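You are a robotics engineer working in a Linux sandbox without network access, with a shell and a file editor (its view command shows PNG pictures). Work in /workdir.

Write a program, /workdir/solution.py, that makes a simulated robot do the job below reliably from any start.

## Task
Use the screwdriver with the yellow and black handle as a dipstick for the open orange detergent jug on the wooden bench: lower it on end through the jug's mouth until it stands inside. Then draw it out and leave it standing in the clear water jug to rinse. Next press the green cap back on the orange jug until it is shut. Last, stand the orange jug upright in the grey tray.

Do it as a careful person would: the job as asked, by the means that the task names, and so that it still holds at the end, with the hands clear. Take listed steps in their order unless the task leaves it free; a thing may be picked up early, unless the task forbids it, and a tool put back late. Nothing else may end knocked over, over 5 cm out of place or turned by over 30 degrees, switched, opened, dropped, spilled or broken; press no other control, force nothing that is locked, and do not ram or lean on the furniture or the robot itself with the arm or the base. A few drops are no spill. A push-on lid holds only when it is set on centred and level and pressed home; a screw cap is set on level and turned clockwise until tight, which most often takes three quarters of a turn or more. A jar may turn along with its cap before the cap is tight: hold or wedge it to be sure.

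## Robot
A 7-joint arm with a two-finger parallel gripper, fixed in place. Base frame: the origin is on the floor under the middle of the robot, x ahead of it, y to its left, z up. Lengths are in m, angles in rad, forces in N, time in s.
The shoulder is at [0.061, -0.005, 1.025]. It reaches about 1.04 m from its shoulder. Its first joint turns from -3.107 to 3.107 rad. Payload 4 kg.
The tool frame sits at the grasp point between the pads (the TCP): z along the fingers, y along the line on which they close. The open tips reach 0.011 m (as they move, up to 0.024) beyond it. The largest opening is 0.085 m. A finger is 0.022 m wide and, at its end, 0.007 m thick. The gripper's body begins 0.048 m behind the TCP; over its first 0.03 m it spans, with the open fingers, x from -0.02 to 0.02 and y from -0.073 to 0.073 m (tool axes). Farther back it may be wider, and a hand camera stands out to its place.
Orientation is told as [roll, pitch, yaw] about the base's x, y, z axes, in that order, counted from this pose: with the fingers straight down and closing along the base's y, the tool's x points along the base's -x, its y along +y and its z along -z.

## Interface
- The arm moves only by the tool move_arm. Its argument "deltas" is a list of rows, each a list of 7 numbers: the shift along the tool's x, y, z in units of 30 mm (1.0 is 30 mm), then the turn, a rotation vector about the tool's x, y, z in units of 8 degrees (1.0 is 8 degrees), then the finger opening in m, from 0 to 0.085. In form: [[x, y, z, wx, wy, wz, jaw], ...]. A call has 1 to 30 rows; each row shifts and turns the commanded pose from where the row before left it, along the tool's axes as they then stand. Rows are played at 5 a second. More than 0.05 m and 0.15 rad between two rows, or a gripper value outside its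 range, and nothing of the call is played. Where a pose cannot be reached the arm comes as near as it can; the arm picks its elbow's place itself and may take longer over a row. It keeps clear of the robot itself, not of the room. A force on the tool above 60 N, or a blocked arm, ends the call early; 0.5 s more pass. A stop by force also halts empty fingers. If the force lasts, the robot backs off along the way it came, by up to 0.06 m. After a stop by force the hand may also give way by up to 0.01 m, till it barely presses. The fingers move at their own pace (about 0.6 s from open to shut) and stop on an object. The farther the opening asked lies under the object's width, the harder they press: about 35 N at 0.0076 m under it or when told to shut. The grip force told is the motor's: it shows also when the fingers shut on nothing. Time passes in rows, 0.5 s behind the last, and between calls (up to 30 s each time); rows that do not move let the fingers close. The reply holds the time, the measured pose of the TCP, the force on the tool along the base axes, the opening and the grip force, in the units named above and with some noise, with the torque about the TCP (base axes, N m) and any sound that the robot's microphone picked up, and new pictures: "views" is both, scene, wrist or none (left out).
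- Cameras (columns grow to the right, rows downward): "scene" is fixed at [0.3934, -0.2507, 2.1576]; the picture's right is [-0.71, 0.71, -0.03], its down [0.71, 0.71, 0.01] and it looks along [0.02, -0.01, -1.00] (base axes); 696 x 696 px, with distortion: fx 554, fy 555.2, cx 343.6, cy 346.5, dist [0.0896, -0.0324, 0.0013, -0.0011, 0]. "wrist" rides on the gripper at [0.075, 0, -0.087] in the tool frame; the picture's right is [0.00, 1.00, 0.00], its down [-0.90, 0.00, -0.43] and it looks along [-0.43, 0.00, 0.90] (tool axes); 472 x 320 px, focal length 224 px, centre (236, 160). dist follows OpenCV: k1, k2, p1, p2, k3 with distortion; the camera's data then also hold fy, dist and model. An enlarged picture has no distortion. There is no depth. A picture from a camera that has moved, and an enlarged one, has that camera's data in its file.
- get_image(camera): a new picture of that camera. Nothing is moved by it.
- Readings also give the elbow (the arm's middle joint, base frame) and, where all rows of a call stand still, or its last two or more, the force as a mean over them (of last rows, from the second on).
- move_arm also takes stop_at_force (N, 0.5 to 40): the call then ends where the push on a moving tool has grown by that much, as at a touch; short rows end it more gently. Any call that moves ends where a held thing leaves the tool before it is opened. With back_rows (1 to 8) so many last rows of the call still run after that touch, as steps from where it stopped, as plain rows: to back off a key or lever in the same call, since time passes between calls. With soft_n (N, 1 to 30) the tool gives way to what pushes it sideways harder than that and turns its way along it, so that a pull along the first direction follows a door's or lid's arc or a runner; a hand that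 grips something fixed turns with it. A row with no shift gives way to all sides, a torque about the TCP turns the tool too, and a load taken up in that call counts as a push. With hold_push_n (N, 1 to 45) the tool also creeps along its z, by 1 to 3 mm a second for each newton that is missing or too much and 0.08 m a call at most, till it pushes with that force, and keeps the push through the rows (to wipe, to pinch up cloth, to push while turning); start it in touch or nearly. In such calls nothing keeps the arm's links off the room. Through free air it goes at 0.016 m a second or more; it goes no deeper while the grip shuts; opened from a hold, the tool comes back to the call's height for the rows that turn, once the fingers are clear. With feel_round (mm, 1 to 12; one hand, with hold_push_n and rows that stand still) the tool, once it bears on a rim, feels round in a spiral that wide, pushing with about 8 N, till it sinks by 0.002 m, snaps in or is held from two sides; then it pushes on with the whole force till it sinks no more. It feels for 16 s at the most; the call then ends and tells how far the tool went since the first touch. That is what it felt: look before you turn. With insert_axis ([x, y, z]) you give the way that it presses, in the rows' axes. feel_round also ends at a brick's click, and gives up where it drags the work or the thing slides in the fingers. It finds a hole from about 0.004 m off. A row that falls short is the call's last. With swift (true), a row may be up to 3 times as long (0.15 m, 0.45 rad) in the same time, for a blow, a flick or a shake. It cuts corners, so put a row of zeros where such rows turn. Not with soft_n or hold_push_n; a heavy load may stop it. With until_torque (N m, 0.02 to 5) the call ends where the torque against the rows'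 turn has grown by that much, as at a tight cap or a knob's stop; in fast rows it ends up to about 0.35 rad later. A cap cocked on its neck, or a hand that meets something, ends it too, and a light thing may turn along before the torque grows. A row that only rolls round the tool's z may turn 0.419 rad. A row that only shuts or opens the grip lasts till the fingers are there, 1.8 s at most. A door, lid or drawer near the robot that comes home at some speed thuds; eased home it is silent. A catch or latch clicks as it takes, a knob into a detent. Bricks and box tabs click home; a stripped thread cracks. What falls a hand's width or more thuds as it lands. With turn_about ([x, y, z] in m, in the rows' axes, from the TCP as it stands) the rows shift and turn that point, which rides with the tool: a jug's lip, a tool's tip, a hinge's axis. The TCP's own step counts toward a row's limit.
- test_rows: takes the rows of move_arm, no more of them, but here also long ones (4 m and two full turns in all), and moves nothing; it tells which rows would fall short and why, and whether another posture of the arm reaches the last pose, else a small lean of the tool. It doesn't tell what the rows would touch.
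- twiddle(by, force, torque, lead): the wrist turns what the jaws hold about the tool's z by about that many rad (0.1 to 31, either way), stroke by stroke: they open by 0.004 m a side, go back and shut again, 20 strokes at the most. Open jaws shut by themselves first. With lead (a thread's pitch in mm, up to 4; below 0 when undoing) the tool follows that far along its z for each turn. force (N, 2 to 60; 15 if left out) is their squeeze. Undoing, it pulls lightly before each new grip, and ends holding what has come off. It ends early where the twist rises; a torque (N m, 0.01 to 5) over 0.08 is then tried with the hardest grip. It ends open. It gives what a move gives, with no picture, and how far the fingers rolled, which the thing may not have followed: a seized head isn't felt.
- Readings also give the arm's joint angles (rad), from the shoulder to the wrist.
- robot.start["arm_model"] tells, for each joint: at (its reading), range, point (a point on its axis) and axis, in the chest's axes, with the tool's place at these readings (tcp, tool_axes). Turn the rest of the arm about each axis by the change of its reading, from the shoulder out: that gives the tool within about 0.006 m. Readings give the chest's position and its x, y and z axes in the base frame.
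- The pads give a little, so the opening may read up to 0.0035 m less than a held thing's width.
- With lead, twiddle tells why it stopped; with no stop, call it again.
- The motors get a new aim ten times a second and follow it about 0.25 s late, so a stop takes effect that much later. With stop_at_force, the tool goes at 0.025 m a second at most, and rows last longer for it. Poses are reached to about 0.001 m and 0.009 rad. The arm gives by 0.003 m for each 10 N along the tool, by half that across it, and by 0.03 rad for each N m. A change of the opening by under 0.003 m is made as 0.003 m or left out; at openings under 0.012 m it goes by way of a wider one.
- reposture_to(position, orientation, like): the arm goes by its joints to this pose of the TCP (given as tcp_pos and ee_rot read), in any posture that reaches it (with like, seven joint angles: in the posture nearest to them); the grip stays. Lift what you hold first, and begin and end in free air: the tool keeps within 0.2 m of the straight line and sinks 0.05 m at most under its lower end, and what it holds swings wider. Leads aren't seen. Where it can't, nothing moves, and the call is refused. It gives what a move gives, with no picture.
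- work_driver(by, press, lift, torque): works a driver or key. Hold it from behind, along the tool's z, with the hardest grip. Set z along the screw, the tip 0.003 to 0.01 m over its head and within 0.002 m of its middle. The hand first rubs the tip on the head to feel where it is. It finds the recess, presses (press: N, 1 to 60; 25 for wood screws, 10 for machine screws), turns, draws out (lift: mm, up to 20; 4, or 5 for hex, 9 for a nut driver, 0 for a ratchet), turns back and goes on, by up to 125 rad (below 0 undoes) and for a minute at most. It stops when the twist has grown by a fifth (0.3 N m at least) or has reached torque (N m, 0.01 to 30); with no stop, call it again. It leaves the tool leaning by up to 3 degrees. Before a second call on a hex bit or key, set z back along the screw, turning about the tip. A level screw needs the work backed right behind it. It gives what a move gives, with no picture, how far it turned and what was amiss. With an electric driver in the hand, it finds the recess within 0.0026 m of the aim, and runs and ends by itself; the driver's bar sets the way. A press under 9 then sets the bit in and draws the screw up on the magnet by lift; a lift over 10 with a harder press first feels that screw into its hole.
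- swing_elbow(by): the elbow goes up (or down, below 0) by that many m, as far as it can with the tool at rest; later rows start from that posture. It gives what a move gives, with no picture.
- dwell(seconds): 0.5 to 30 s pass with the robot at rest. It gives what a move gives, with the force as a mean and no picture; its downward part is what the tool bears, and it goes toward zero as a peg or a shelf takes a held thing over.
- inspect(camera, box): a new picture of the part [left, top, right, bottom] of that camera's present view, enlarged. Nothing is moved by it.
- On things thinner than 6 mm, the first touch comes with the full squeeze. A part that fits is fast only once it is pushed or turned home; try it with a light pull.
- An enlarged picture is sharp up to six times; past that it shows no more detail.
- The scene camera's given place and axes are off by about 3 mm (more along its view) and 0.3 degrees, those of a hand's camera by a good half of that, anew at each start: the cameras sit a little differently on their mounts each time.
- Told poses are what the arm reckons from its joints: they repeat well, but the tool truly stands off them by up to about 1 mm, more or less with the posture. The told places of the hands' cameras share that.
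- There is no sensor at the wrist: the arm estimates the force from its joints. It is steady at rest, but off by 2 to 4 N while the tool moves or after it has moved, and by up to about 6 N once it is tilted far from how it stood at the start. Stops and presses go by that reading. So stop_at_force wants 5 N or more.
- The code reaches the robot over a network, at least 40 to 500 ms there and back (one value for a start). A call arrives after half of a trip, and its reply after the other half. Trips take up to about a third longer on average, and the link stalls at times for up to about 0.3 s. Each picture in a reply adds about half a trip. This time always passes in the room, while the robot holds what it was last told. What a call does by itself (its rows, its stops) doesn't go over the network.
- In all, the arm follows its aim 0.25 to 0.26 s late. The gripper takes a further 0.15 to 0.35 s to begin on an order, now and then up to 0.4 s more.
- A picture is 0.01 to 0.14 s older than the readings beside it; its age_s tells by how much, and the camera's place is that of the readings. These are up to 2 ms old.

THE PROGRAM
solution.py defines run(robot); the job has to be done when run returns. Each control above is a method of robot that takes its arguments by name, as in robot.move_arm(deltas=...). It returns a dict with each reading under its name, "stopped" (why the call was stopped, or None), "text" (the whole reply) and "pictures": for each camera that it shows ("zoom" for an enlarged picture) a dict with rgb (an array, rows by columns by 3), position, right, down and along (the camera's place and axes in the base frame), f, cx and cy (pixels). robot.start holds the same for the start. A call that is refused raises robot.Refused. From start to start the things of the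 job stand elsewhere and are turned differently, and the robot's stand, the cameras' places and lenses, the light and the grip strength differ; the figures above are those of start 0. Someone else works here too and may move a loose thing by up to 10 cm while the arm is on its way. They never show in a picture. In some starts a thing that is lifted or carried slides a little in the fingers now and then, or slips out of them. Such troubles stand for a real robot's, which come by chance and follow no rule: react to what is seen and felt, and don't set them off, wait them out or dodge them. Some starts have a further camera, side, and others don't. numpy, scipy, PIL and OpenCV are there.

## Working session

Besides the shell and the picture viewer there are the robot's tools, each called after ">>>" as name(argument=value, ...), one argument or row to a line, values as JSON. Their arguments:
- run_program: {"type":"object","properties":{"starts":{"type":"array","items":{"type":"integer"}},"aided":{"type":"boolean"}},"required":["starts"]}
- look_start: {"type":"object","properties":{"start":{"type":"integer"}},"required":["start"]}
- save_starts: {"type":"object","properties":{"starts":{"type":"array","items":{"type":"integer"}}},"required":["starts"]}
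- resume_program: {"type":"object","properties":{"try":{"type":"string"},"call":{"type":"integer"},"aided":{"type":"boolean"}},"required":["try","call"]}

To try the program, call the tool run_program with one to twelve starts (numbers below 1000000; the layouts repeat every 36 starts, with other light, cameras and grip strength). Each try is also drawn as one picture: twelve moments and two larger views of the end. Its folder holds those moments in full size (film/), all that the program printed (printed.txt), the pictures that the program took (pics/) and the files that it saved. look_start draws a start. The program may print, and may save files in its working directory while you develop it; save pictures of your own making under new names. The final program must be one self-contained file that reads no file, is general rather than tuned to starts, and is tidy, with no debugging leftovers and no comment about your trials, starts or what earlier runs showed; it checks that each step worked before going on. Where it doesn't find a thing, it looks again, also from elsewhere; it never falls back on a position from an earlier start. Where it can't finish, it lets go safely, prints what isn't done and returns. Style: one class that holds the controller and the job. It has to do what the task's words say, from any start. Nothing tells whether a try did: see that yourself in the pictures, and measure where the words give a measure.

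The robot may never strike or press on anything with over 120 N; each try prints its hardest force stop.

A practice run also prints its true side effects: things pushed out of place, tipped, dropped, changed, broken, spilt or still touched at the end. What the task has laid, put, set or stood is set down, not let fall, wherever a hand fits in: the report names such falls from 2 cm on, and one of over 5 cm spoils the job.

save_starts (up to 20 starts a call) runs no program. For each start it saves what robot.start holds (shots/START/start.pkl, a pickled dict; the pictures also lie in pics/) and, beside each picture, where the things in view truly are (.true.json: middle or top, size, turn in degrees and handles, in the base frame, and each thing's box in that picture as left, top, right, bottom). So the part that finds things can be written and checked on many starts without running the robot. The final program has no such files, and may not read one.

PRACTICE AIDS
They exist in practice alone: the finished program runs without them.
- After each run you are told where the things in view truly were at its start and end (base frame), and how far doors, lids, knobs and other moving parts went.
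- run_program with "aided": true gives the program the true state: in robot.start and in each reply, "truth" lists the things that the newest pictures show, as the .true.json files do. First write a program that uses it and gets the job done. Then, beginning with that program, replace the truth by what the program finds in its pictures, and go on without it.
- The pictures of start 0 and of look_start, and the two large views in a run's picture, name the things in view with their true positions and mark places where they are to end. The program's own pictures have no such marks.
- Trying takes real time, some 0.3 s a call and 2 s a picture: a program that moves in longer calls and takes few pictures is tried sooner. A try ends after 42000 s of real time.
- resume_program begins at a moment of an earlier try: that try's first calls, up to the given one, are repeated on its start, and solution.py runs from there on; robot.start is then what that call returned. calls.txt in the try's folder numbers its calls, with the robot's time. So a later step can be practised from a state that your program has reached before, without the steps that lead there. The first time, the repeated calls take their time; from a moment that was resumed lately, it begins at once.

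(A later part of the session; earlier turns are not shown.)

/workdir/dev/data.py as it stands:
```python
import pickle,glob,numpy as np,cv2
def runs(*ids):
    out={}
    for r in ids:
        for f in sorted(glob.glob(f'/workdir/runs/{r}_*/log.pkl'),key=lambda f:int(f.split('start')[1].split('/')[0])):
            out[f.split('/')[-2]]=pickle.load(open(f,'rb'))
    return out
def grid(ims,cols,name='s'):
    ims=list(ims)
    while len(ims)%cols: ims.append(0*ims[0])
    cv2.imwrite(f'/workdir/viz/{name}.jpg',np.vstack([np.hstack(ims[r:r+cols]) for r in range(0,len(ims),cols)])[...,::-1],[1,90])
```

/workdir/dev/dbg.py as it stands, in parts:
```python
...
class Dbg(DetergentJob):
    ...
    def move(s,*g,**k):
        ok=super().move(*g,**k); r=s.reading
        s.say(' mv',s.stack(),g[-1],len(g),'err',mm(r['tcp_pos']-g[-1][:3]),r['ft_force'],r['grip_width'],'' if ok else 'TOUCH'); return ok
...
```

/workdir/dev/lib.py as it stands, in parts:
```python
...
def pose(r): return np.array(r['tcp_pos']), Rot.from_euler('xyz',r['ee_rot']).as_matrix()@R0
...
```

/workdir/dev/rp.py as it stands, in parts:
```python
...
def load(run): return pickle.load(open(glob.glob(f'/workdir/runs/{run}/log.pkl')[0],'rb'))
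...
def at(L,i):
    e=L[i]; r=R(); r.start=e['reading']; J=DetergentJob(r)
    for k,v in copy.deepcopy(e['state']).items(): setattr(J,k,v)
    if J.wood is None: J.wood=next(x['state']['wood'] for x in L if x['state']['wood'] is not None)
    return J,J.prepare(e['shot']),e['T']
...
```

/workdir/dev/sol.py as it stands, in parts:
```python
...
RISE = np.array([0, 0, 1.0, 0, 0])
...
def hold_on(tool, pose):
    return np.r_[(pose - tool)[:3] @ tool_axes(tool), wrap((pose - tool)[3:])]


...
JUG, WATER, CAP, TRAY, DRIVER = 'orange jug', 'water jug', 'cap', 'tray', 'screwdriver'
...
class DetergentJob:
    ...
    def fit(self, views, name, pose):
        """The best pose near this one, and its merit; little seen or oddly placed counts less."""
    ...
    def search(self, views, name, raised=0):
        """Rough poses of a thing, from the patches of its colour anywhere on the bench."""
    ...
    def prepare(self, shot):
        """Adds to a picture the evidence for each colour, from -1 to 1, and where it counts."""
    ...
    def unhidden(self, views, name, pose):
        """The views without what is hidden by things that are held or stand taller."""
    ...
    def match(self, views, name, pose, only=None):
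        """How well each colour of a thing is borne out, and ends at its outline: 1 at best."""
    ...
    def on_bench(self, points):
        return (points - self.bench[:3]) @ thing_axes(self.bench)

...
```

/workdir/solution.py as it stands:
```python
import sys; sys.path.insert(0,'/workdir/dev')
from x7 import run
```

```bash
cd /workdir
python dev/sum.py 032; grep -h "put_down\|set_down\|held" runs/032_start108/log.txt | cut -c1-170; echo '["030_start101",[4,6,9],143,145,147,[170,172,174]]' > dev/x7.json
```

```text
032_start108 270 P MOVED cap [   5 -186  154] | 270 P MOVED screwdriver [-181  -60  189] | grip 36.4
353  mv stow_jug/set_down [ 0.801 -0.14   1.045 -0.414  0.6  ] 1 err [ 0  1 15] [-0.4, -0.5, -0.4] 0.0708 TOUCH
```

>>> resume_program(
  try="030_start101",
  call=123,
  aided=true,
)

```text
start 101: the program ran to its end; ended at 425 s after 57 calls; force stops 0; side effects: none; picture: runs/033_start101/film.png
truly, at the start (base frame, m): flat screwdriver middle [0.424, -0.287, 0.895], turned -165.0 degrees; detergent jug middle [0.485, -0.46, 0.962], turned -141.0 degrees; water jug middle [0.212, -0.655, 0.955], turned -130.0 degrees; odds and ends tray middle [0.688, -0.077, 0.895], turned 132.0 degrees
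truly, at the end (base frame, m): flat screwdriver middle [0.221, -0.661, 0.988], turned 73.0 degrees; detergent jug middle [0.678, -0.089, 0.966], turned -84.0 degrees; water jug middle [0.212, -0.655, 0.955], turned -130.0 degrees; odds and ends tray middle [0.688, -0.077, 0.895], turned 132.0 degrees
truly, parts that move: hex nuts drawer slides from 0 (shut) to 105 (open) mm: -0 at the start, -0 to -0 on the way, -0 at the end; wall plugs drawer slides from 0 (shut) to 105 (open) mm: -0 at the start, -0 to -0 on the way, -0 at the end; hose washers drawer slides from 0 (shut) to 105 (open) mm: 0 at the start, 0 to 0 on the way, 0 at the end; driver drawer slides from 0 (shut) to 320 (open) mm: 0 at the start, 0 to 0 on the way, 0 at the end; end caps drawer slides from 0 (shut) to 105 (open) mm: 0 at the start, 0 to 0 on the way, 0 at the end; spacers drawer slides from 0 (shut) to 105 (open) mm: -0 at the start, -0 to -0 on the way, -0 at the end; eye screws drawer slides from 0 (shut) to 105 (open) mm: 0 at the start, 0 to 0 on the way, 0 at the end; brass screws drawer slides from 0 (shut) to 105 (open) mm: 0 at the start, 0 to 0 on the way, 0 at the end
{'orange jug': array([ 0.506, -0.447,  0.88 ,  3.819,  0.   ]), 'tray': array([ 0.686, -0.077,  0.88 ,  2.292,  0.   ]), 'water jug': array([ 0.226, -0.642,  0.88 ,  3.969,  0.   ]), 'cap': array([ 0.506, -0.447,  1.03 ,  0.   ,  0.   ]), 'screwdriver': array([ 0.208, -0.693,  1.085, -1.899,  1.26 ])}
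T the jug has slid in the fingers
342 Trouble: the cap and the orange jug slipped from the fingers
```

```bash
cd /workdir; grep -h "CLEAR\|TROUBLE\|STOP\|put_down\|let_go\|set_down\|stow_jug \|carry\| grip" runs/033_start101/log.txt | cut -c1-165; echo; grep -h "CLEAR\|TROUBLE\|STOP\|put_down\|let_go\|set_down\|stow_jug \|carry\| grip" runs/032_start108/log.txt | cut -c1-165
```

```text
288  mv carry_to_tray/travel [ 0.61  -0.213  1.097 -0.154  0.447] 2 err [ 1  0 -1] [-1.8, -0.4, -3.8] 0.0698 
289 PIC 0 carry_to_tray
289 CLEAR ['standing the orange jug in the tray']
294  mv let_go_below [ 0.61  -0.213  0.88  -0.156  0.45 ] 1 err [  1   0 202] [-0.3, -0.2, -2.7] 0.0698 TOUCH
296  grip 0.085 0.0853 0.0
296 CLEAR ['standing the orange jug in the tray']
299  mv let_go_below/get_clear [ 0.61  -0.212  1.142 -0.155  0.448] 1 err [0 0 1] [-0.6, 0.1, -1.8] 0.0853 
300  grip 0.085 0.0853 0.1
337  grip 0 0.0719 33.4
340 STOP stopped in row 7: the held thing left the tool; the commanded pose is now the measured one
342  grip 0.085 0.0853 0.0
342 TROUBLE Trouble: the cap and the orange jug slipped from the fingers
342 CLEAR ['standing the orange jug in the tray']
346  grip 0.085 0.0853 0.1
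389  grip 0 0.0728 33.4
391  mv stow_jug [ 0.609 -0.207  1.096 -0.629  0.45 ] 1 err [0 0 0] [2.5, -0.6, -6.4] 0.0728 
393  mv stow_jug/carry_to_tray/travel [ 0.609 -0.207  1.096 -0.629  0.45 ] 2 err [0 0 0] [2.4, -0.6, -6.5] 0.0728 
394 PIC 13 stow_jug/carry_to_tray
396  mv stow_jug/carry_to_tray [ 0.609 -0.207  1.108 -0.633  0.452] 1 err [ 0 -1  0] [0.8, -1.7, -6.4] 0.0728 
402  mv stow_jug/carry_to_tray/travel [ 0.676 -0.065  1.108 -0.059  0.45 ] 2 err [ 0 -1  1] [-0.5, -1.0, -5.1] 0.0728 
409  mv stow_jug/set_down [ 0.676 -0.065  1.045 -0.059  0.45 ] 1 err [-1 -1 15] [-0.3, -1.0, -2.1] 0.0728 TOUCH
410  grip 0.085 0.0849 0.1
412  mv stow_jug [ 0.675 -0.066  1.12  -0.058  0.447] 1 err [0 1 0] [-0.6, -2.0, 0.0] 0.0849 
412 CLEAR []
413  grip 0.085 0.0849 0.0

279  mv carry_to_tray/travel [ 0.687 -0.268  1.096 -0.168  0.595] 1 err [-1  0  0] [0.0, -1.9, -4.2] 0.0713 
280 PIC 0 carry_to_tray
280 CLEAR ['standing the orange jug in the tray']
291  mv let_go_below [ 0.686 -0.268  0.88  -0.162  0.601] 1 err [  1   0 195] [-0.9, -1.2, -0.4] 0.0713 TOUCH
292  grip 0.085 0.0847 0.1
292 CLEAR ['standing the orange jug in the tray']
296  mv let_go_below/get_clear [ 0.687 -0.268  1.135 -0.161  0.6  ] 1 err [0 0 0] [-0.9, -1.4, -0.8] 0.0847 
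297  grip 0.085 0.0847 0.1
335  grip 0 0.0708 36.4
338  mv stow_jug [ 0.691 -0.267  1.096 -0.403  0.6  ] 1 err [-1  0  0] [-0.2, -0.6, -3.3] 0.0708 
339  mv stow_jug/carry_to_tray/travel [ 0.691 -0.267  1.096 -0.403  0.6  ] 2 err [ 0 -1 -1] [-0.2, -0.5, -3.1] 0.0708 
340 PIC 7 stow_jug/carry_to_tray
342  mv stow_jug/carry_to_tray [ 0.691 -0.268  1.107 -0.408  0.604] 1 err [0 1 0] [0.4, -0.6, -4.5] 0.0708 
346  mv stow_jug/carry_to_tray/travel [ 0.801 -0.14   1.108 -0.414  0.6  ] 1 err [0 0 0] [-0.7, -0.6, -3.6] 0.0708 
353  mv stow_jug/set_down [ 0.801 -0.14   1.045 -0.414  0.6  ] 1 err [ 0  1 15] [-0.4, -0.5, -0.4] 0.0708 TOUCH
354  grip 0.085 0.0852 0.1
356  mv stow_jug [ 0.801 -0.139  1.12  -0.407  0.604] 1 err [0 0 0] [-1.0, -1.5, -1.5] 0.0852 
356 CLEAR []
357  grip 0.085 0.0852 0.1
```

```bash
cd /workdir/dev; cat > x8.py <<'E'
"""practice only: emulates a slid jug by gripping its cap too high. A: seen at the look, B: only after it, C: hits the rim"""
from dbg import *
import dbg,os
class X(Dbg):
    first=True; blind=False
    def take(s,*n,**k):
        if JUG not in n or not s.first: return super().take(*n,**k)
        s.first=False
        for i in range(99):
            try: os.mkdir(f'/tmp/x8_{i}'); break
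            except OSError: pass
        s.mode='ABCA'[i%4]; print('mode',s.mode)
        g=s.pose.copy(); s.move(g+.021*RISE); super().take(*n,**k)
        s.held={m:hold_on(g,s.things[m]) for m in n}; s.blind=s.mode!='A'; s.g=g
    def carry_to_tray(s):
        if getattr(s,'g',None) is not None: s.move(s.g+.04*RISE,step=.006); s.g=None
        try: return super().carry_to_tray()
        finally: s.blind=False
    def fit_held(s,v):
        if not s.blind: super().fit_held(v)
    def travel(s,goal,skip=()):
        if s.blind and s.mode=='C' and TRAY in skip:
            s.move(s.pose-.014*RISE,step=.006); goal=goal-.014*RISE
        super().travel(goal,skip)
def run(robot): dbg.run(robot,X)
E
rm -rf /tmp/x8_*; printf "import sys; sys.path.insert(0,'/workdir/dev')\nfrom x8 import run\n" > ../solution.py
```

```text
(no output)
```

>>> run_program(
  starts=[76,77,78,79],
  aided=true,
)

```text
start 76: the program ran to its end; ended at 385 s after 157 calls; force stops 0; side effects: none; picture: runs/034_start76/film.png
truly, at the start (base frame, m): flat screwdriver middle [0.191, -0.573, 0.895], turned -135.0 degrees; detergent jug middle [0.299, -0.435, 0.962], turned 130.0 degrees; water jug middle [0.049, -0.758, 0.955], turned 160.0 degrees; odds and ends tray middle [0.638, -0.297, 0.895], turned 140.0 degrees; detergent jug cap middle [0.445, -0.332, 0.899], turned 135.0 degrees
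truly, at the end (base frame, m): flat screwdriver middle [0.061, -0.786, 0.988], turned 62.0 degrees; detergent jug middle [0.631, -0.292, 0.966], turned 141.0 degrees; water jug middle [0.05, -0.758, 0.955], turned 159.0 degrees; odds and ends tray middle [0.638, -0.297, 0.895], turned 140.0 degrees
truly, parts that move: machine bolts drawer slides from 0 (shut) to 105 (open) mm: 0 at the start, 0 to 0 on the way, 0 at the end; wire nuts drawer slides from 0 (shut) to 105 (open) mm: 0 at the start, 0 to 0 on the way, 0 at the end; felt pads drawer slides from 0 (shut) to 105 (open) mm: -0 at the start, -0 to -0 on the way, -0 at the end; hex nuts drawer slides from 0 (shut) to 105 (open) mm: 0 at the start, 0 to 0 on the way, 0 at the end; wall plugs drawer slides from 0 (shut) to 105 (open) mm: -0 at the start, -0 to -0 on the way, -0 at the end; hose washers drawer slides from 0 (shut) to 105 (open) mm: 0 at the start, 0 to 0 on the way, 0 at the end; flat washers drawer slides from 0 (shut) to 105 (open) mm: 0 at the start, 0 to 0 on the way, 0 at the end; sandpaper drawer slides from 0 (shut) to 320 (open) mm: 0 at the start, 0 to 0 on the way, 0 at the end
mode A
295 Trouble: the jug has slid in the fingers

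start 77: the program ran to its end; ended at 592 s after 231 calls; force stops 0; side effects: jug/cap tipped; odds tray was pushed out of place; picture: runs/034_start77/film.png
truly, at the start (base frame, m): flat screwdriver middle [0.267, -0.567, 0.895], turned -135.0 degrees; detergent jug middle [0.424, -0.443, 0.962], turned -55.0 degrees; water jug middle [0.136, -0.726, 0.955], turned -32.0 degrees; odds and ends tray middle [0.774, -0.158, 0.895], turned -32.0 degrees; detergent jug cap middle [0.522, -0.327, 0.899], turned 135.0 degrees
truly, at the end (base frame, m): flat screwdriver middle [0.107, -0.737, 0.989], turned 62.0 degrees; detergent jug middle [0.747, -0.193, 0.962], turned -36.0 degrees; water jug middle [0.136, -0.727, 0.955], turned -32.0 degrees; odds and ends tray middle [0.825, -0.105, 0.895], turned -45.0 degrees; felt pad middle [0.889, -0.364, 1.211], turned -132.0 degrees; wire nut middle [0.834, -0.419, 1.219], turned -140.0 degrees; dowel middle [0.888, -0.365, 1.144], turned -127.0 degrees; cable clip middle [0.833, -0.42, 1.144], turned -126.0 degrees; long screw middle [0.888, -0.365, 1.284], turned -143.0 degrees; machine bolt middle [0.834, -0.419, 1.286], turned -134.0 degrees; cup hook middle [0.944, -0.309, 1.211], turned -132.0 degrees; tap seal middle [0.777, -0.476, 1.211], turned -139.0 degrees; wing nut middle [0.942, -0.311, 1.145], turned -133.0 degrees; felt pads drawer middle [0.908, -0.383, 1.224], slid to -0.0 (shut 0.0, open 0.105); wire nuts drawer middle [0.853, -0.438, 1.224], slid to 0.0 (shut 0.0, open 0.105); bumper middle [0.779, -0.474, 1.141], turned -127.0 degrees
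truly, parts that move: sandpaper drawer slides from 0 (shut) to 320 (open) mm: 0 at the start, 0 to 0 on the way, 0 at the end; end caps drawer slides from 0 (shut) to 105 (open) mm: 0 at the start, 0 to 0 on the way, 0 at the end; brass screws drawer slides from 0 (shut) to 105 (open) mm: 0 at the start, 0 to 0 on the way, 0 at the end; driver drawer slides from 0 (shut) to 320 (open) mm: 0 at the start, 0 to 0 on the way, 0 at the end; hose washers drawer slides from 0 (shut) to 105 (open) mm: 0 at the start, 0 to 0 on the way, 0 at the end; spacers drawer slides from 0 (shut) to 105 (open) mm: -0 at the start, -0 to -0 on the way, -0 at the end; large plugs drawer slides from 0 (shut) to 105 (open) mm: 0 at the start, 0 to 0 on the way, 0 at the end; eye screws drawer slides from 0 (shut) to 105 (open) mm: 0 at the start, 0 to 0 on the way, 0 at the end
mode C
302 Trouble: the cap came off the jug
341 Trouble: not seen: tray
380 Trouble: the cap slipped from the fingers
422 Trouble: not seen: tray
464 Trouble: not seen: tray
502 Trouble: not seen: tray
543 Trouble: not seen: tray
585 Trouble: not seen: tray
592 Not done: pressing the cap shut
592 Not done: standing the orange jug in the tray

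start 78: the program ran to its end; ended at 365 s after 151 calls; force stops 0; side effects: none; picture: runs/034_start78/film.png
truly, at the start (base frame, m): flat screwdriver middle [0.279, -0.563, 0.895], turned 141.0 degrees; detergent jug middle [0.362, -0.414, 0.962], turned 39.0 degrees; water jug middle [0.157, -0.684, 0.955], turned 21.0 degrees; odds and ends tray middle [0.627, -0.279, 0.895], turned -4.0 degrees; detergent jug cap middle [0.487, -0.361, 0.899], turned 135.0 degrees
truly, at the end (base frame, m): flat screwdriver middle [0.131, -0.712, 0.988], turned 62.0 degrees; detergent jug middle [0.63, -0.266, 0.966], turned 34.0 degrees; water jug middle [0.157, -0.684, 0.955], turned 21.0 degrees; odds and ends tray middle [0.627, -0.279, 0.895], turned -4.0 degrees
truly, parts that move: sandpaper drawer slides from 0 (shut) to 320 (open) mm: 0 at the start, 0 to 0 on the way, 0 at the end; end caps drawer slides from 0 (shut) to 105 (open) mm: 0 at the start, 0 to 0 on the way, 0 at the end; brass screws drawer slides from 0 (shut) to 105 (open) mm: 0 at the start, 0 to 0 on the way, 0 at the end; spacers drawer slides from 0 (shut) to 105 (open) mm: -0 at the start, -0 to -0 on the way, -0 at the end; driver drawer slides from 0 (shut) to 320 (open) mm: 0 at the start, 0 to 0 on the way, 0 at the end; eye screws drawer slides from 0 (shut) to 105 (open) mm: 0 at the start, 0 to 0 on the way, 0 at the end; hose washers drawer slides from 0 (shut) to 105 (open) mm: 0 at the start, 0 to 0 on the way, 0 at the end; wall plugs drawer slides from 0 (shut) to 105 (open) mm: -0 at the start, -0 to -0 on the way, -0 at the end
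mode A
277 Trouble: the jug has slid in the fingers

start 79: the program ran to its end; ended at 295 s after 131 calls; force stops 0; side effects: none; picture: runs/034_start79/film.png
truly, at the start (base frame, m): flat screwdriver middle [0.24, -0.595, 0.895], turned -135.0 degrees; detergent jug middle [0.424, -0.484, 0.962], turned 110.0 degrees; water jug middle [0.132, -0.751, 0.955], turned 143.0 degrees; odds and ends tray middle [0.708, -0.357, 0.895], turned -53.0 degrees; detergent jug cap middle [0.494, -0.354, 0.899], turned 135.0 degrees
truly, at the end (base frame, m): flat screwdriver middle [0.139, -0.786, 0.988], turned 66.0 degrees; detergent jug middle [0.701, -0.351, 0.966], turned 129.0 degrees; water jug middle [0.13, -0.753, 0.955], turned 144.0 degrees; odds and ends tray middle [0.711, -0.356, 0.895], turned -53.0 degrees
truly, parts that move: sandpaper drawer slides from 0 (shut) to 320 (open) mm: 0 at the start, 0 to 0 on the way, 0 at the end; end caps drawer slides from 0 (shut) to 105 (open) mm: 0 at the start, 0 to 0 on the way, 0 at the end; brass screws drawer slides from 0 (shut) to 105 (open) mm: 0 at the start, 0 to 0 on the way, 0 at the end; hose washers drawer slides from 0 (shut) to 105 (open) mm: 0 at the start, 0 to 0 on the way, 0 at the end; eye screws drawer slides from 0 (shut) to 105 (open) mm: 0 at the start, 0 to 0 on the way, 0 at the end; shelf pins drawer slides from 0 (shut) to 105 (open) mm: 0 at the start, 0 to 0 on the way, 0 at the end; spacers drawer slides from 0 (shut) to 105 (open) mm: -0 at the start, -0 to -0 on the way, -0 at the end; wall plugs drawer slides from 0 (shut) to 105 (open) mm: -0 at the start, -0 to -0 on the way, -0 at the end
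mode B
```

```bash
cd /workdir; grep -n "PIC\|loc tray\|TROUBLE\|HEARD\|loc orange" runs/034_start77/log.txt | awk -F: '$2+0>290 && $2+0<425' | cut -c1-150 | head -50
```

```text
143:294 PIC 27 stow_jug/carry_to_tray
144:294   loc tray True [ 0.776 -0.157  0.88   2.607  0.   ] moved [1 1 0] err [2 1 0] -179
147:302 HEARD ['heard: pop'] stow_jug/carry_to_tray/travel
148:302 TROUBLE Trouble: the cap came off the jug
152:310 PIC 28 survey
154:315 PIC 29 survey
156:321 PIC 30 survey
157:321   loc orange jug True [ 0.731 -0.18   0.88   5.64   0.   ] moved [-31 -30   0] err [2 0 1] -1
158:321   loc tray False [ 0.776 -0.157  0.88   2.607  0.   ] moved [0 0 0]
162:327 PIC 31 survey
164:332 PIC 32 survey
166:336 PIC 33 survey
168:341 PIC 34 survey
169:341   loc orange jug True [ 0.729 -0.179  0.88   5.632  0.   ] moved [-2  1  0] err [0 0 1] -1
170:341   loc tray False [ 0.776 -0.157  0.88   2.607  0.   ] moved [0 0 0]
173:341 TROUBLE Trouble: not seen: tray
176:351 PIC 35 survey
178:356 PIC 36 survey
180:364 PIC 37 survey
181:364   loc orange jug True [ 0.727 -0.181  0.88   5.662  0.   ] moved [-2 -1  0] err [-1 -1  1] 0
182:364   loc tray False [ 0.776 -0.157  0.88   2.607  0.   ] moved [0 0 0]
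186:370 PIC 38 survey
188:375 PIC 39 survey
189:378 HEARD ['heard: thud'] survey/travel
192:380 TROUBLE Trouble: the cap slipped from the fingers
197:390 PIC 40 survey
199:395 PIC 41 survey
201:402 PIC 42 survey
202:402   loc orange jug True [ 0.73  -0.179  0.88   5.628  0.   ] moved [3 1 0] err [2 0 1] -2
203:402   loc tray False [ 0.776 -0.157  0.88   2.607  0.   ] moved [0 0 0]
208:410 PIC 43 survey
210:414 PIC 44 survey
212:418 PIC 45 survey
214:422 PIC 46 survey
215:422   loc orange jug True [ 0.728 -0.18   0.88   5.655  0.   ] moved [-2  0  0] err [0 0 1] 0
216:422   loc tray False [ 0.776 -0.157  0.88   2.607  0.   ] moved [0 0 0]
220:422 TROUBLE Trouble: not seen: tray
```

```bash
cd /workdir/dev; timeout 100 python rp.py 3 034_start77:28,34,37; cat > j3.py <<'E'
from rp import *
L=load('034_start77'); J,v,T=at(L,34); V=[J.prepare(L[i]['shot']) for i in range(28,35)]
print(J.bench, J.on_bench(np.array([.825,-.105,.88])))
for vs in (V[:3],V):
    for p in J.search(vs,TRAY): print(J.fit(vs,TRAY,p))
    t=np.array([.825,-.105,.88,np.radians(-45),0]); print('true',J.fit(vs,TRAY,t),[round(J.match(J.unhidden([x],TRAY,t),TRAY,t),2) for x in vs])
E
timeout 100 python j3.py
```

```text
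[ 0.357 -0.353  0.88  -0.79   0.   ] [0.153 0.507 0.   ]
(np.float64(0.37191320668416206), array([ 0.319, -0.856,  0.88 ,  0.83 ,  0.   ]))
(np.float64(-1.0023741347058057), array([-0.108, -0.849,  0.88 ,  1.897,  0.   ]))
(np.float64(-1.4407083604518858), array([-0.004, -0.604,  0.88 ,  1.035,  0.   ]))
(np.float64(-0.15158022754933564), array([ 0.837, -0.051,  0.88 ,  0.793,  0.   ]))
(np.float64(-1.5396589616396559), array([0.623, 0.028, 0.88 , 0.734, 0.   ]))
(np.float64(-0.9243758172287682), array([ 0.155, -0.462,  0.88 ,  0.818,  0.   ]))
true (np.float64(-0.37068618660493113), array([ 0.858, -0.071,  0.88 , -0.68 ,  0.   ])) [np.float64(-0.1), np.float64(0.8), np.float64(-1.0)]
(np.float64(-0.007622887798172662), array([ 0.32 , -0.859,  0.88 ,  0.838,  0.   ]))
(np.float64(-1.0007395093266402), array([-0.044, -0.946,  0.88 ,  2.276,  0.   ]))
(np.float64(-0.5209434402218541), array([ 0.849, -0.039,  0.88 ,  1.56 ,  0.   ]))
(np.float64(-0.7999841116434231), array([ 0.139, -0.481,  0.88 ,  0.814,  0.   ]))
(np.float64(-1.5630623758369993), array([0.621, 0.026, 0.88 , 0.723, 0.   ]))
(np.float64(-2.16556855492302), array([ 0.466, -0.059,  0.88 ,  0.322,  0.   ]))
true (np.float64(-0.542958376643093), array([ 0.868, -0.068,  0.88 , -0.808,  0.   ])) [np.float64(-0.1), np.float64(0.8), np.float64(-1.0), np.float64(-1.0), np.float64(-1.0), np.float64(0.42), np.float64(-0.38)]
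```

View /workdir/viz/s.jpg

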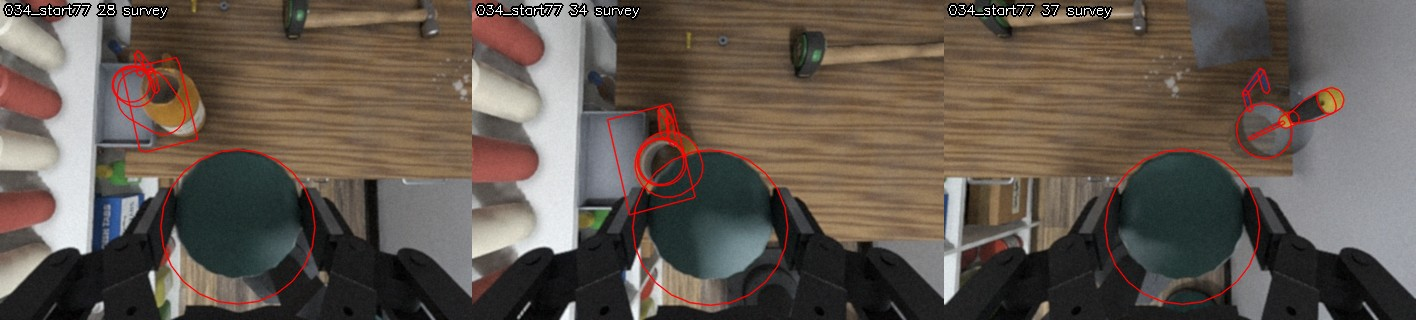

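```bash
cd /workdir; cp dev/sol.py solution.py; cp dev/sol.py dev/sol_v7.py; awk 'length>100' solution.py; python -m pyflakes solution.py 2>&1 | head; diff dev/sol_v6.py solution.py | grep -c '^[<>]'
```

```text
python3.13: No module named pyflakes
49
```

>>> run_program(
  starts=[111,112,113,114,115,116,117,118,119,120,121,122],
)

```text
start 111: the program ran to its end; ended at 341 s after 157 calls; force stops 0; side effects: none; picture: runs/035_start111/film.png
truly, at the start (base frame, m): flat screwdriver middle [0.228, -0.478, 0.895], turned -149.0 degrees; detergent jug middle [0.37, -0.57, 0.962], turned -36.0 degrees; water jug middle [0.118, -0.706, 0.955], turned -62.0 degrees; odds and ends tray middle [0.654, -0.175, 0.895], turned 49.0 degrees; detergent jug cap middle [0.528, -0.25, 0.899], turned 135.0 degrees
truly, at the end (base frame, m): flat screwdriver middle [0.097, -0.706, 0.988], turned 65.0 degrees; detergent jug middle [0.665, -0.179, 0.966], turned 19.0 degrees; water jug middle [0.118, -0.706, 0.955], turned -62.0 degrees; odds and ends tray middle [0.654, -0.175, 0.895], turned 49.0 degrees
truly, parts that move: machine bolts drawer slides from 0 (shut) to 105 (open) mm: 0 at the start, 0 to 0 on the way, 0 at the end; wire nuts drawer slides from 0 (shut) to 105 (open) mm: 0 at the start, 0 to 0 on the way, 0 at the end; hex nuts drawer slides from 0 (shut) to 105 (open) mm: 0 at the start, 0 to 0 on the way, 0 at the end; tap seals drawer slides from 0 (shut) to 105 (open) mm: 0 at the start, 0 to 0 on the way, 0 at the end; felt pads drawer slides from 0 (shut) to 105 (open) mm: -0 at the start, -0 to -0 on the way, -0 at the end; cable clips drawer slides from 0 (shut) to 105 (open) mm: -0 at the start, -0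 to -0 on the way, -0 at the end; bumpers drawer slides from 0 (shut) to 105 (open) mm: -0 at the start, -0 to -0 on the way, -0 at the end; wall plugs drawer slides from 0 (shut) to 105 (open) mm: -0 at the start, -0 to -0 on the way, -0 at the end
Trouble: the screwdriver slipped from the fingers
Trouble: the cap slipped from the fingers

start 112: the program ran to its end; ended at 324 s after 131 calls; force stops 0; side effects: none; picture: runs/035_start112/film.png
truly, at the start (base frame, m): flat screwdriver middle [0.191, -0.573, 0.895], turned -135.0 degrees; detergent jug middle [0.299, -0.435, 0.962], turned 130.0 degrees; water jug middle [0.049, -0.758, 0.955], turned 160.0 degrees; odds and ends tray middle [0.638, -0.297, 0.895], turned 140.0 degrees; detergent jug cap middle [0.445, -0.332, 0.899], turned 135.0 degrees
truly, at the end (base frame, m): flat screwdriver middle [0.061, -0.788, 0.988], turned 58.0 degrees; detergent jug middle [0.631, -0.289, 0.966], turned 140.0 degrees; water jug middle [0.048, -0.76, 0.955], turned 160.0 degrees; odds and ends tray middle [0.638, -0.297, 0.895], turned 140.0 degrees
truly, parts that move: machine bolts drawer slides from 0 (shut) to 105 (open) mm: 0 at the start, 0 to 0 on the way, 0 at the end; wire nuts drawer slides from 0 (shut) to 105 (open) mm: 0 at the start, 0 to 0 on the way, 0 at the end; wall plugs drawer slides from 0 (shut) to 105 (open) mm: -0 at the start, -0 to -0 on the way, -0 at the end; hose washers drawer slides from 0 (shut) to 105 (open) mm: 0 at the start, 0 to 0 on the way, 0 at the end; flat washers drawer slides from 0 (shut) to 105 (open) mm: 0 at the start, 0 to 0 on the way, 0 at the end; shelf pins drawer slides from 0 (shut) to 105 (open) mm: 0 at the start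, 0 to 0 on the way, 0 at the end; brass screws drawer slides from 0 (shut) to 105 (open) mm: 0 at the start, 0 to 0 on the way, 0 at the end; sandpaper drawer slides from 0 (shut) to 320 (open) mm: 0 at the start, 0 to 0 on the way, 0 at the end

start 113: the program ran to its end; ended at 313 s after 128 calls; force stops 0; side effects: none; picture: runs/035_start113/film.png
truly, at the start (base frame, m): flat screwdriver middle [0.267, -0.567, 0.895], turned -135.0 degrees; detergent jug middle [0.424, -0.443, 0.962], turned -55.0 degrees; water jug middle [0.136, -0.726, 0.955], turned -32.0 degrees; odds and ends tray middle [0.774, -0.158, 0.895], turned -32.0 degrees
truly, at the end (base frame, m): flat screwdriver middle [0.107, -0.735, 0.989], turned 67.0 degrees; detergent jug middle [0.778, -0.163, 0.966], turned -37.0 degrees; water jug middle [0.136, -0.726, 0.955], turned -31.0 degrees; odds and ends tray middle [0.774, -0.158, 0.895], turned -32.0 degrees
truly, parts that move: sandpaper drawer slides from 0 (shut) to 320 (open) mm: 0 at the start, 0 to 0 on the way, 0 at the end; end caps drawer slides from 0 (shut) to 105 (open) mm: 0 at the start, 0 to 0 on the way, 0 at the end; driver drawer slides from 0 (shut) to 320 (open) mm: 0 at the start, 0 to 0 on the way, 0 at the end; brass screws drawer slides from 0 (shut) to 105 (open) mm: 0 at the start, 0 to 0 on the way, 0 at the end; hose washers drawer slides from 0 (shut) to 105 (open) mm: 0 at the start, 0 to 0 on the way, 0 at the end; eye screws drawer slides from 0 (shut) to 105 (open) mm: 0 at the start, 0 to 0 on the way, 0 at the end; spacers drawer slides from 0 (shut) to 105 (open) mm: -0 at the start, -0 to -0 on the way, -0 at the end; shelf pins drawer slides from 0 (shut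) to 105 (open) mm: 0 at the start, 0 to 0 on the way, 0 at the end

start 114: the program ran to its end; ended at 275 s after 129 calls; force stops 0; side effects: none; picture: runs/035_start114/film.png
truly, at the start (base frame, m): flat screwdriver middle [0.279, -0.563, 0.895], turned 141.0 degrees; detergent jug middle [0.362, -0.414, 0.962], turned 39.0 degrees; water jug middle [0.157, -0.684, 0.955], turned 21.0 degrees; odds and ends tray middle [0.627, -0.279, 0.895], turned -3.0 degrees
truly, at the end (base frame, m): flat screwdriver middle [0.13, -0.712, 0.988], turned 67.0 degrees; detergent jug middle [0.629, -0.265, 0.966], turned 33.0 degrees; water jug middle [0.157, -0.684, 0.955], turned 21.0 degrees; odds and ends tray middle [0.627, -0.279, 0.895], turned -4.0 degrees
truly, parts that move: sandpaper drawer slides from 0 (shut) to 320 (open) mm: 0 at the start, 0 to 0 on the way, 0 at the end; end caps drawer slides from 0 (shut) to 105 (open) mm: 0 at the start, 0 to 0 on the way, 0 at the end; brass screws drawer slides from 0 (shut) to 105 (open) mm: 0 at the start, 0 to 0 on the way, 0 at the end; spacers drawer slides from 0 (shut) to 105 (open) mm: -0 at the start, -0 to -0 on the way, -0 at the end; driver drawer slides from 0 (shut) to 320 (open) mm: 0 at the start, 0 to 0 on the way, 0 at the end; eye screws drawer slides from 0 (shut) to 105 (open) mm: 0 at the start, 0 to 0 on the way, 0 at the end; large plugs drawer slides from 0 (shut) to 105 (open) mm: 0 at the start, 0 to 0 on the way, 0 at the end; hose washers drawer slides from 0 (shut) to 105 (open) mm: 0 at the start, 0 to 0 on the way, 0 at the end

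start 115: the program ran to its end; ended at 314 s after 129 calls; force stops 0; side effects: none; picture: runs/035_start115/film.png
truly, at the start (base frame, m): flat screwdriver middle [0.24, -0.595, 0.895], turned -135.0 degrees; detergent jug middle [0.424, -0.484, 0.962], turned 110.0 degrees; water jug middle [0.132, -0.751, 0.955], turned 143.0 degrees; odds and ends tray middle [0.708, -0.357, 0.895], turned -52.0 degrees; detergent jug cap middle [0.494, -0.354, 0.899], turned 135.0 degrees
truly, at the end (base frame, m): flat screwdriver middle [0.14, -0.786, 0.988], turned 70.0 degrees; detergent jug middle [0.701, -0.352, 0.966], turned 128.0 degrees; water jug middle [0.131, -0.752, 0.955], turned 143.0 degrees; odds and ends tray middle [0.708, -0.357, 0.895], turned -52.0 degrees
truly, parts that move: sandpaper drawer slides from 0 (shut) to 320 (open) mm: 0 at the start, 0 to 0 on the way, 0 at the end; end caps drawer slides from 0 (shut) to 105 (open) mm: 0 at the start, 0 to 0 on the way, 0 at the end; brass screws drawer slides from 0 (shut) to 105 (open) mm: 0 at the start, 0 to 0 on the way, 0 at the end; hose washers drawer slides from 0 (shut) to 105 (open) mm: 0 at the start, 0 to 0 on the way, 0 at the end; eye screws drawer slides from 0 (shut) to 105 (open) mm: 0 at the start, 0 to 0 on the way, 0 at the end; shelf pins drawer slides from 0 (shut) to 105 (open) mm: 0 at the start, 0 to 0 on the way, 0 at the end; spacers drawer slides from 0 (shut) to 105 (open) mm: -0 at the start, -0 to -0 on the way, -0 at the end; wall plugs drawer slides from 0 (shut) to 105 (open) mm: -0 at the start, -0 to -0 on the way, -0 at the end

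start 116: the program ran to its end; ended at 312 s after 145 calls; force stops 0; side effects: none; picture: runs/035_start116/film.png
truly, at the start (base frame, m): flat screwdriver middle [0.281, -0.496, 0.895], turned 169.0 degrees; detergent jug middle [0.442, -0.363, 0.962], turned 124.0 degrees; water jug middle [0.138, -0.656, 0.955], turned -125.0 degrees; odds and ends tray middle [0.781, -0.209, 0.895], turned -12.0 degrees; detergent jug cap middle [0.475, -0.235, 0.899], turned 135.0 degrees
truly, at the end (base frame, m): flat screwdriver middle [0.142, -0.66, 0.989], turned 66.0 degrees; detergent jug middle [0.775, -0.2, 0.966], turned 148.0 degrees; water jug middle [0.138, -0.656, 0.955], turned -125.0 degrees; odds and ends tray middle [0.781, -0.209, 0.895], turned -12.0 degrees
truly, parts that move: machine bolts drawer slides from 0 (shut) to 105 (open) mm: 0 at the start, 0 to 0 on the way, 0 at the end; wire nuts drawer slides from 0 (shut) to 105 (open) mm: 0 at the start, 0 to 0 on the way, 0 at the end; hex nuts drawer slides from 0 (shut) to 105 (open) mm: 0 at the start, 0 to 0 on the way, 0 at the end; tap seals drawer slides from 0 (shut) to 105 (open) mm: 0 at the start, 0 to 0 on the way, 0 at the end; long screws drawer slides from 0 (shut) to 105 (open) mm: 0 at the start, 0 to 0 on the way, 0 at the end; felt pads drawer slides from 0 (shut) to 105 (open) mm: -0 at the start, -0 to -0 on the way, -0 at the end; cable clips drawer slides from 0 (shut) to 105 (open) mm: -0 at the start, -0 to -0 on the way, -0 at the end; wall plugs drawer slides from 0 (shut) to 105 (open) mm: -0 at the start, -0 to -0 on the way, -0 at the end

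start 117: the program ran to its end; ended at 382 s after 161 calls; force stops 0; side effects: none; picture: runs/035_start117/film.png
truly, at the start (base frame, m): flat screwdriver middle [0.257, -0.42, 0.895], turned -19.0 degrees; detergent jug middle [0.394, -0.273, 0.962], turned 97.0 degrees; water jug middle [0.071, -0.59, 0.955], turned 107.0 degrees; odds and ends tray middle [0.762, -0.172, 0.895], turned -146.0 degrees; hose washer middle [0.598, -0.513, 1.211], turned -139.0 degrees; flat washer middle [0.651, -0.461, 1.28], turned -144.0 degrees; hose washers drawer middle [0.616, -0.533, 1.224], slid to 0.0 (shut 0.0, open 0.105); wall plugs drawer middle [0.616, -0.533, 1.294], slid to -0.0 (shut 0.0, open 0.105)
truly, at the end (base frame, m): flat screwdriver middle [0.431, -0.55, 0.895], turned 135.0 degrees; detergent jug middle [0.396, -0.273, 0.962], turned 97.0 degrees; water jug middle [0.071, -0.59, 0.955], turned 107.0 degrees; odds and ends tray middle [0.762, -0.172, 0.895], turned -146.0 degrees; wood glue bottle middle [0.537, -0.652, 1.151], turned -137.0 degrees; dry lube can middle [0.477, -0.705, 1.156], turned -144.0 degrees; hose washer middle [0.598, -0.513, 1.211], turned -139.0 degrees; brass screws drawer middle [0.616, -0.533, 1.154], slid to 0.0 (shut 0.0, open 0.105); hose washers drawer middle [0.616, -0.533, 1.224], slid to 0.0 (shut 0.0, open 0.105); hose washer middle [0.627, -0.541, 1.211], turned -141.0 degrees; end caps drawer middle [0.616, -0.533, 1.084], slid to 0.0 (shut 0.0, open 0.105); wall filler tub middle [0.417, -0.773, 1.111], turned -136.0 degrees; wall plugs drawer middle [0.616, -0.533, 1.294], slid to -0.0 (shut 0.0, open 0.105); wall plug middle [0.628, -0.541, 1.284], turned -136.0 degrees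; eye screws drawer middle [0.672, -0.478, 1.154], slid to 0.0 (shut 0.0, open 0.105); shelf pins drawer middle [0.672, -0.478, 1.224], slid to 0.0 (shut 0.0, open 0.105)
truly, parts that move: hose washers drawer slides from 0 (shut) to 105 (open) mm: 0 at the start, 0 to 0 on the way, 0 at the end; wall plugs drawer slides from 0 (shut) to 105 (open) mm: -0 at the start, -0 to -0 on the way, -0 at the end; machine bolts drawer slides from 0 (shut) to 105 (open) mm: 0 at the start, 0 to 0 on the way, 0 at the end; wire nuts drawer slides from 0 (shut) to 105 (open) mm: 0 at the start, 0 to 0 on the way, 0 at the end; hex nuts drawer slides from 0 (shut) to 105 (open) mm: 0 at the start, 0 to 0 on the way, 0 at the end; tap seals drawer slides from 0 (shut) to 105 (open) mm: 0 at the start, 0 to 0 on the way, 0 at the end; long screws drawer slides from 0 (shut) to 105 (open) mm: 0 at the start, 0 to 0 on the way, 0 at the end; felt pads drawer slides from 0 (shut) to 105 (open) mm: -0 at the start, -0 to -0 on the way, -0 at the end
Trouble: the screwdriver slipped from the fingers
Trouble: the screwdriver slipped from the fingers
Trouble: the hand met something on its way
Trouble: the hand met something on its way
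Trouble: the hand met something on its way
Trouble: the hand met something on its way
Trouble: the hand met something on its way
Not done: standing the screwdriver in the water jug
Not done: pressing the cap shut
Not done: standing the orange jug in the tray

start 118: the program ran to its end; ended at 253 s after 122 calls; force stops 0; side effects: none; picture: runs/035_start118/film.png
truly, at the start (base frame, m): flat screwdriver middle [0.185, -0.578, 0.895], turned -135.0 degrees; detergent jug middle [0.375, -0.466, 0.962], turned -28.0 degrees; water jug middle [0.064, -0.74, 0.955], turned 135.0 degrees; odds and ends tray middle [0.712, -0.292, 0.895], turned 76.0 degrees
truly, at the end (base frame, m): flat screwdriver middle [0.078, -0.781, 0.989], turned 98.0 degrees; detergent jug middle [0.724, -0.289, 0.966], turned 40.0 degrees; water jug middle [0.064, -0.742, 0.955], turned 134.0 degrees; odds and ends tray middle [0.712, -0.292, 0.895], turned 76.0 degrees
truly, parts that move: machine bolts drawer slides from 0 (shut) to 105 (open) mm: 0 at the start, 0 to 0 on the way, 0 at the end; wire nuts drawer slides from 0 (shut) to 105 (open) mm: 0 at the start, 0 to 0 on the way, 0 at the end; wall plugs drawer slides from 0 (shut) to 105 (open) mm: -0 at the start, -0 to -0 on the way, -0 at the end; hose washers drawer slides from 0 (shut) to 105 (open) mm: 0 at the start, 0 to 0 on the way, 0 at the end; sandpaper drawer slides from 0 (shut) to 320 (open) mm: 0 at the start, 0 to 0 on the way, 0 at the end; end caps drawer slides from 0 (shut) to 105 (open) mm: 0 at the start, 0 to 0 on the way, 0 at the end; brass screws drawer slides from 0 (shut) to 105 (open) mm: 0 at the start, 0 to 0 on the way, 0 at the end; eye screws drawer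 slides from 0 (shut) to 105 (open) mm: 0 at the start, 0 to 0 on the way, 0 at the end

start 119: the program ran to its end; ended at 297 s after 128 calls; force stops 0; side effects: none; picture: runs/035_start119/film.png
truly, at the start (base frame, m): flat screwdriver middle [0.182, -0.511, 0.895], turned -135.0 degrees; detergent jug middle [0.363, -0.488, 0.962], turned 28.0 degrees; water jug middle [0.035, -0.662, 0.955], turned 38.0 degrees; odds and ends tray middle [0.631, -0.286, 0.895], turned 53.0 degrees; detergent jug cap middle [0.437, -0.27, 0.899], turned 135.0 degrees
truly, at the end (base frame, m): flat screwdriver middle [0.021, -0.697, 0.988], turned 125.0 degrees; detergent jug middle [0.634, -0.276, 0.966], turned 56.0 degrees; water jug middle [0.035, -0.662, 0.955], turned 38.0 degrees; odds and ends tray middle [0.631, -0.286, 0.895], turned 53.0 degrees
truly, parts that move: machine bolts drawer slides from 0 (shut) to 105 (open) mm: 0 at the start, 0 to 0 on the way, 0 at the end; wire nuts drawer slides from 0 (shut) to 105 (open) mm: 0 at the start, 0 to 0 on the way, 0 at the end; hex nuts drawer slides from 0 (shut) to 105 (open) mm: 0 at the start, 0 to 0 on the way, 0 at the end; tap seals drawer slides from 0 (shut) to 105 (open) mm: 0 at the start, 0 to 0 on the way, 0 at the end; long screws drawer slides from 0 (shut) to 105 (open) mm: 0 at the start, 0 to 0 on the way, 0 at the end; felt pads drawer slides from 0 (shut) to 105 (open) mm: -0 at the start, -0 to -0 on the way, -0 at the end; cable clips drawer slides from 0 (shut) to 105 (open) mm: -0 at the start, -0 to -0 on the way, -0 at the end; bumpers drawer slides from 0 (shut) to 105 (open) mm: -0 at the start, -0 to -0 on the way, -0 at the end

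start 120: the program ran to its end; ended at 272 s after 130 calls; force stops 0; side effects: none; picture: runs/035_start120/film.png
truly, at the start (base frame, m): flat screwdriver middle [0.325, -0.51, 0.895], turned -135.0 degrees; detergent jug middle [0.463, -0.351, 0.962], turned -114.0 degrees; water jug middle [0.396, -0.597, 0.955], turned 134.0 degrees; odds and ends tray middle [0.674, -0.141, 0.895], turned 65.0 degrees
truly, at the end (base frame, m): flat screwdriver middle [0.414, -0.637, 0.989], turned 87.0 degrees; detergent jug middle [0.67, -0.145, 0.966], turned -119.0 degrees; water jug middle [0.396, -0.598, 0.955], turned 134.0 degrees; odds and ends tray middle [0.674, -0.141, 0.895], turned 65.0 degrees; detergent jug cap middle [0.681, -0.125, 1.054], turned -72.0 degrees; felt pad middle [0.889, -0.364, 1.211], turned -132.0 degrees; wire nut middle [0.834, -0.419, 1.219], turned -140.0 degrees; dowel middle [0.888, -0.365, 1.144], turned -127.0 degrees; cable clip middle [0.833, -0.42, 1.144], turned -126.0 degrees; long screw middle [0.888, -0.365, 1.284], turned -143.0 degrees; machine bolt middle [0.834, -0.419, 1.286], turned -134.0 degrees; tap seal middle [0.777, -0.476, 1.211], turned -139.0 degrees; wing nut middle [0.942, -0.311, 1.145], turned -133.0 degrees; felt pads drawer middle [0.908, -0.383, 1.224], slid to -0.0 (shut 0.0, open 0.105); wire nuts drawer middle [0.853, -0.438, 1.224], slid to 0.0 (shut 0.0, open 0.105); bumper middle [0.779, -0.474, 1.141], turned -127.0 degrees
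truly, parts that move: sandpaper drawer slides from 0 (shut) to 320 (open) mm: 0 at the start, 0 to 0 on the way, 0 at the end; end caps drawer slides from 0 (shut) to 105 (open) mm: 0 at the start, 0 to 0 on the way, 0 at the end; brass screws drawer slides from 0 (shut) to 105 (open) mm: 0 at the start, 0 to 0 on the way, 0 at the end; driver drawer slides from 0 (shut) to 320 (open) mm: 0 at the start, 0 to 0 on the way, 0 at the end; spacers drawer slides from 0 (shut) to 105 (open) mm: -0 at the start, -0 to -0 on the way, -0 at the end; hose washers drawer slides from 0 (shut) to 105 (open) mm: 0 at the start, 0 to 0 on the way, 0 at the end; wall plugs drawer slides from 0 (shut) to 105 (open) mm: -0 at the start, -0 to -0 on the way, -0 at the end; flat washers drawer slides from 0 (shut) to 105 (open) mm: 0 at the start, 0 to 0 on the way, 0 at the end

start 121: the program ran to its end; ended at 276 s after 127 calls; force stops 0; side effects: none; picture: runs/035_start121/film.png
truly, at the start (base frame, m): flat screwdriver middle [0.276, -0.513, 0.895], turned 92.0 degrees; detergent jug middle [0.452, -0.386, 0.962], turned 139.0 degrees; water jug middle [0.074, -0.691, 0.955], turned -93.0 degrees; odds and ends tray middle [0.706, -0.211, 0.895], turned -134.0 degrees; detergent jug cap middle [0.479, -0.238, 0.899], turned 135.0 degrees
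truly, at the end (base frame, m): flat screwdriver middle [0.065, -0.689, 0.988], turned 64.0 degrees; detergent jug middle [0.693, -0.204, 0.966], turned -169.0 degrees; water jug middle [0.074, -0.691, 0.955], turned -93.0 degrees; odds and ends tray middle [0.706, -0.211, 0.895], turned -134.0 degrees
truly, parts that move: sandpaper drawer slides from 0 (shut) to 320 (open) mm: 0 at the start, 0 to 0 on the way, 0 at the end; end caps drawer slides from 0 (shut) to 105 (open) mm: 0 at the start, 0 to 0 on the way, 0 at the end; driver drawer slides from 0 (shut) to 320 (open) mm: 0 at the start, 0 to 0 on the way, 0 at the end; large plugs drawer slides from 0 (shut) to 105 (open) mm: 0 at the start, 0 to 0 on the way, 0 at the end; wall plugs drawer slides from 0 (shut) to 105 (open) mm: -0 at the start, -0 to -0 on the way, -0 at the end; hose washers drawer slides from 0 (shut) to 105 (open) mm: 0 at the start, 0 to 0 on the way, 0 at the end; flat washers drawer slides from 0 (shut) to 105 (open) mm: 0 at the start, 0 to 0 on the way, 0 at the end; shelf pins drawer slides from 0 (shut) to 105 (open) mm: 0 at the start, 0 to 0 on the way, 0 at the end

start 122: the program ran to its end; ended at 298 s after 129 calls; force stops 0; side effects: none; picture: runs/035_start122/film.png
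truly, at the start (base frame, m): flat screwdriver middle [0.272, -0.37, 0.895], turned 53.0 degrees; detergent jug middle [0.454, -0.264, 0.962], turned 133.0 degrees; water jug middle [0.291, -0.576, 0.955], turned -58.0 degrees; odds and ends tray middle [0.628, -0.078, 0.895], turned -46.0 degrees; detergent jug cap middle [0.537, -0.17, 0.899], turned 135.0 degrees; shelf pin middle [0.653, -0.458, 1.213], turned -144.0 degrees; flat washer middle [0.651, -0.461, 1.28], turned -144.0 degrees; hose washer middle [0.598, -0.513, 1.211], turned -139.0 degrees; wall plug middle [0.596, -0.515, 1.284], turned -127.0 degrees; eye screw middle [0.654, -0.457, 1.141], turned -144.0 degrees; tap seal middle [0.706, -0.406, 1.211], turned -139.0 degrees; brass screw middle [0.597, -0.515, 1.144], turned -128.0 degrees; hex nut middle [0.71, -0.402, 1.283], turned -142.0 degrees; bumper middle [0.708, -0.403, 1.141], turned -127.0 degrees
truly, at the end (base frame, m): flat screwdriver middle [0.271, -0.587, 0.991], turned 81.0 degrees; detergent jug middle [0.618, -0.073, 0.966], turned 135.0 degrees; water jug middle [0.29, -0.577, 0.955], turned -57.0 degrees; odds and ends tray middle [0.628, -0.078, 0.895], turned -46.0 degrees
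truly, parts that move: machine bolts drawer slides from 0 (shut) to 105 (open) mm: 0 at the start, 0 to 0 on the way, 0 at the end; wall plugs drawer slides from 0 (shut) to 105 (open) mm: -0 at the start, -0 to -0 on the way, -0 at the end; hose washers drawer slides from 0 (shut) to 105 (open) mm: 0 at the start, 0 to 0 on the way, 0 at the end; brass screws drawer slides from 0 (shut) to 105 (open) mm: 0 at the start, 0 to 0 on the way, 0 at the end; sandpaper drawer slides from 0 (shut) to 320 (open) mm: 0 at the start, 0 to 0 on the way, 0 at the end; end caps drawer slides from 0 (shut) to 105 (open) mm: 0 at the start, 0 to 0 on the way, 0 at the end; driver drawer slides from 0 (shut) to 320 (open) mm: 0 at the start, 0 to 0 on the way, 0 at the end; flat washers drawer slides from 0 (shut) to 105 (open) mm: 0 at the start, 0 to 0 on the way, 0 at the end
```

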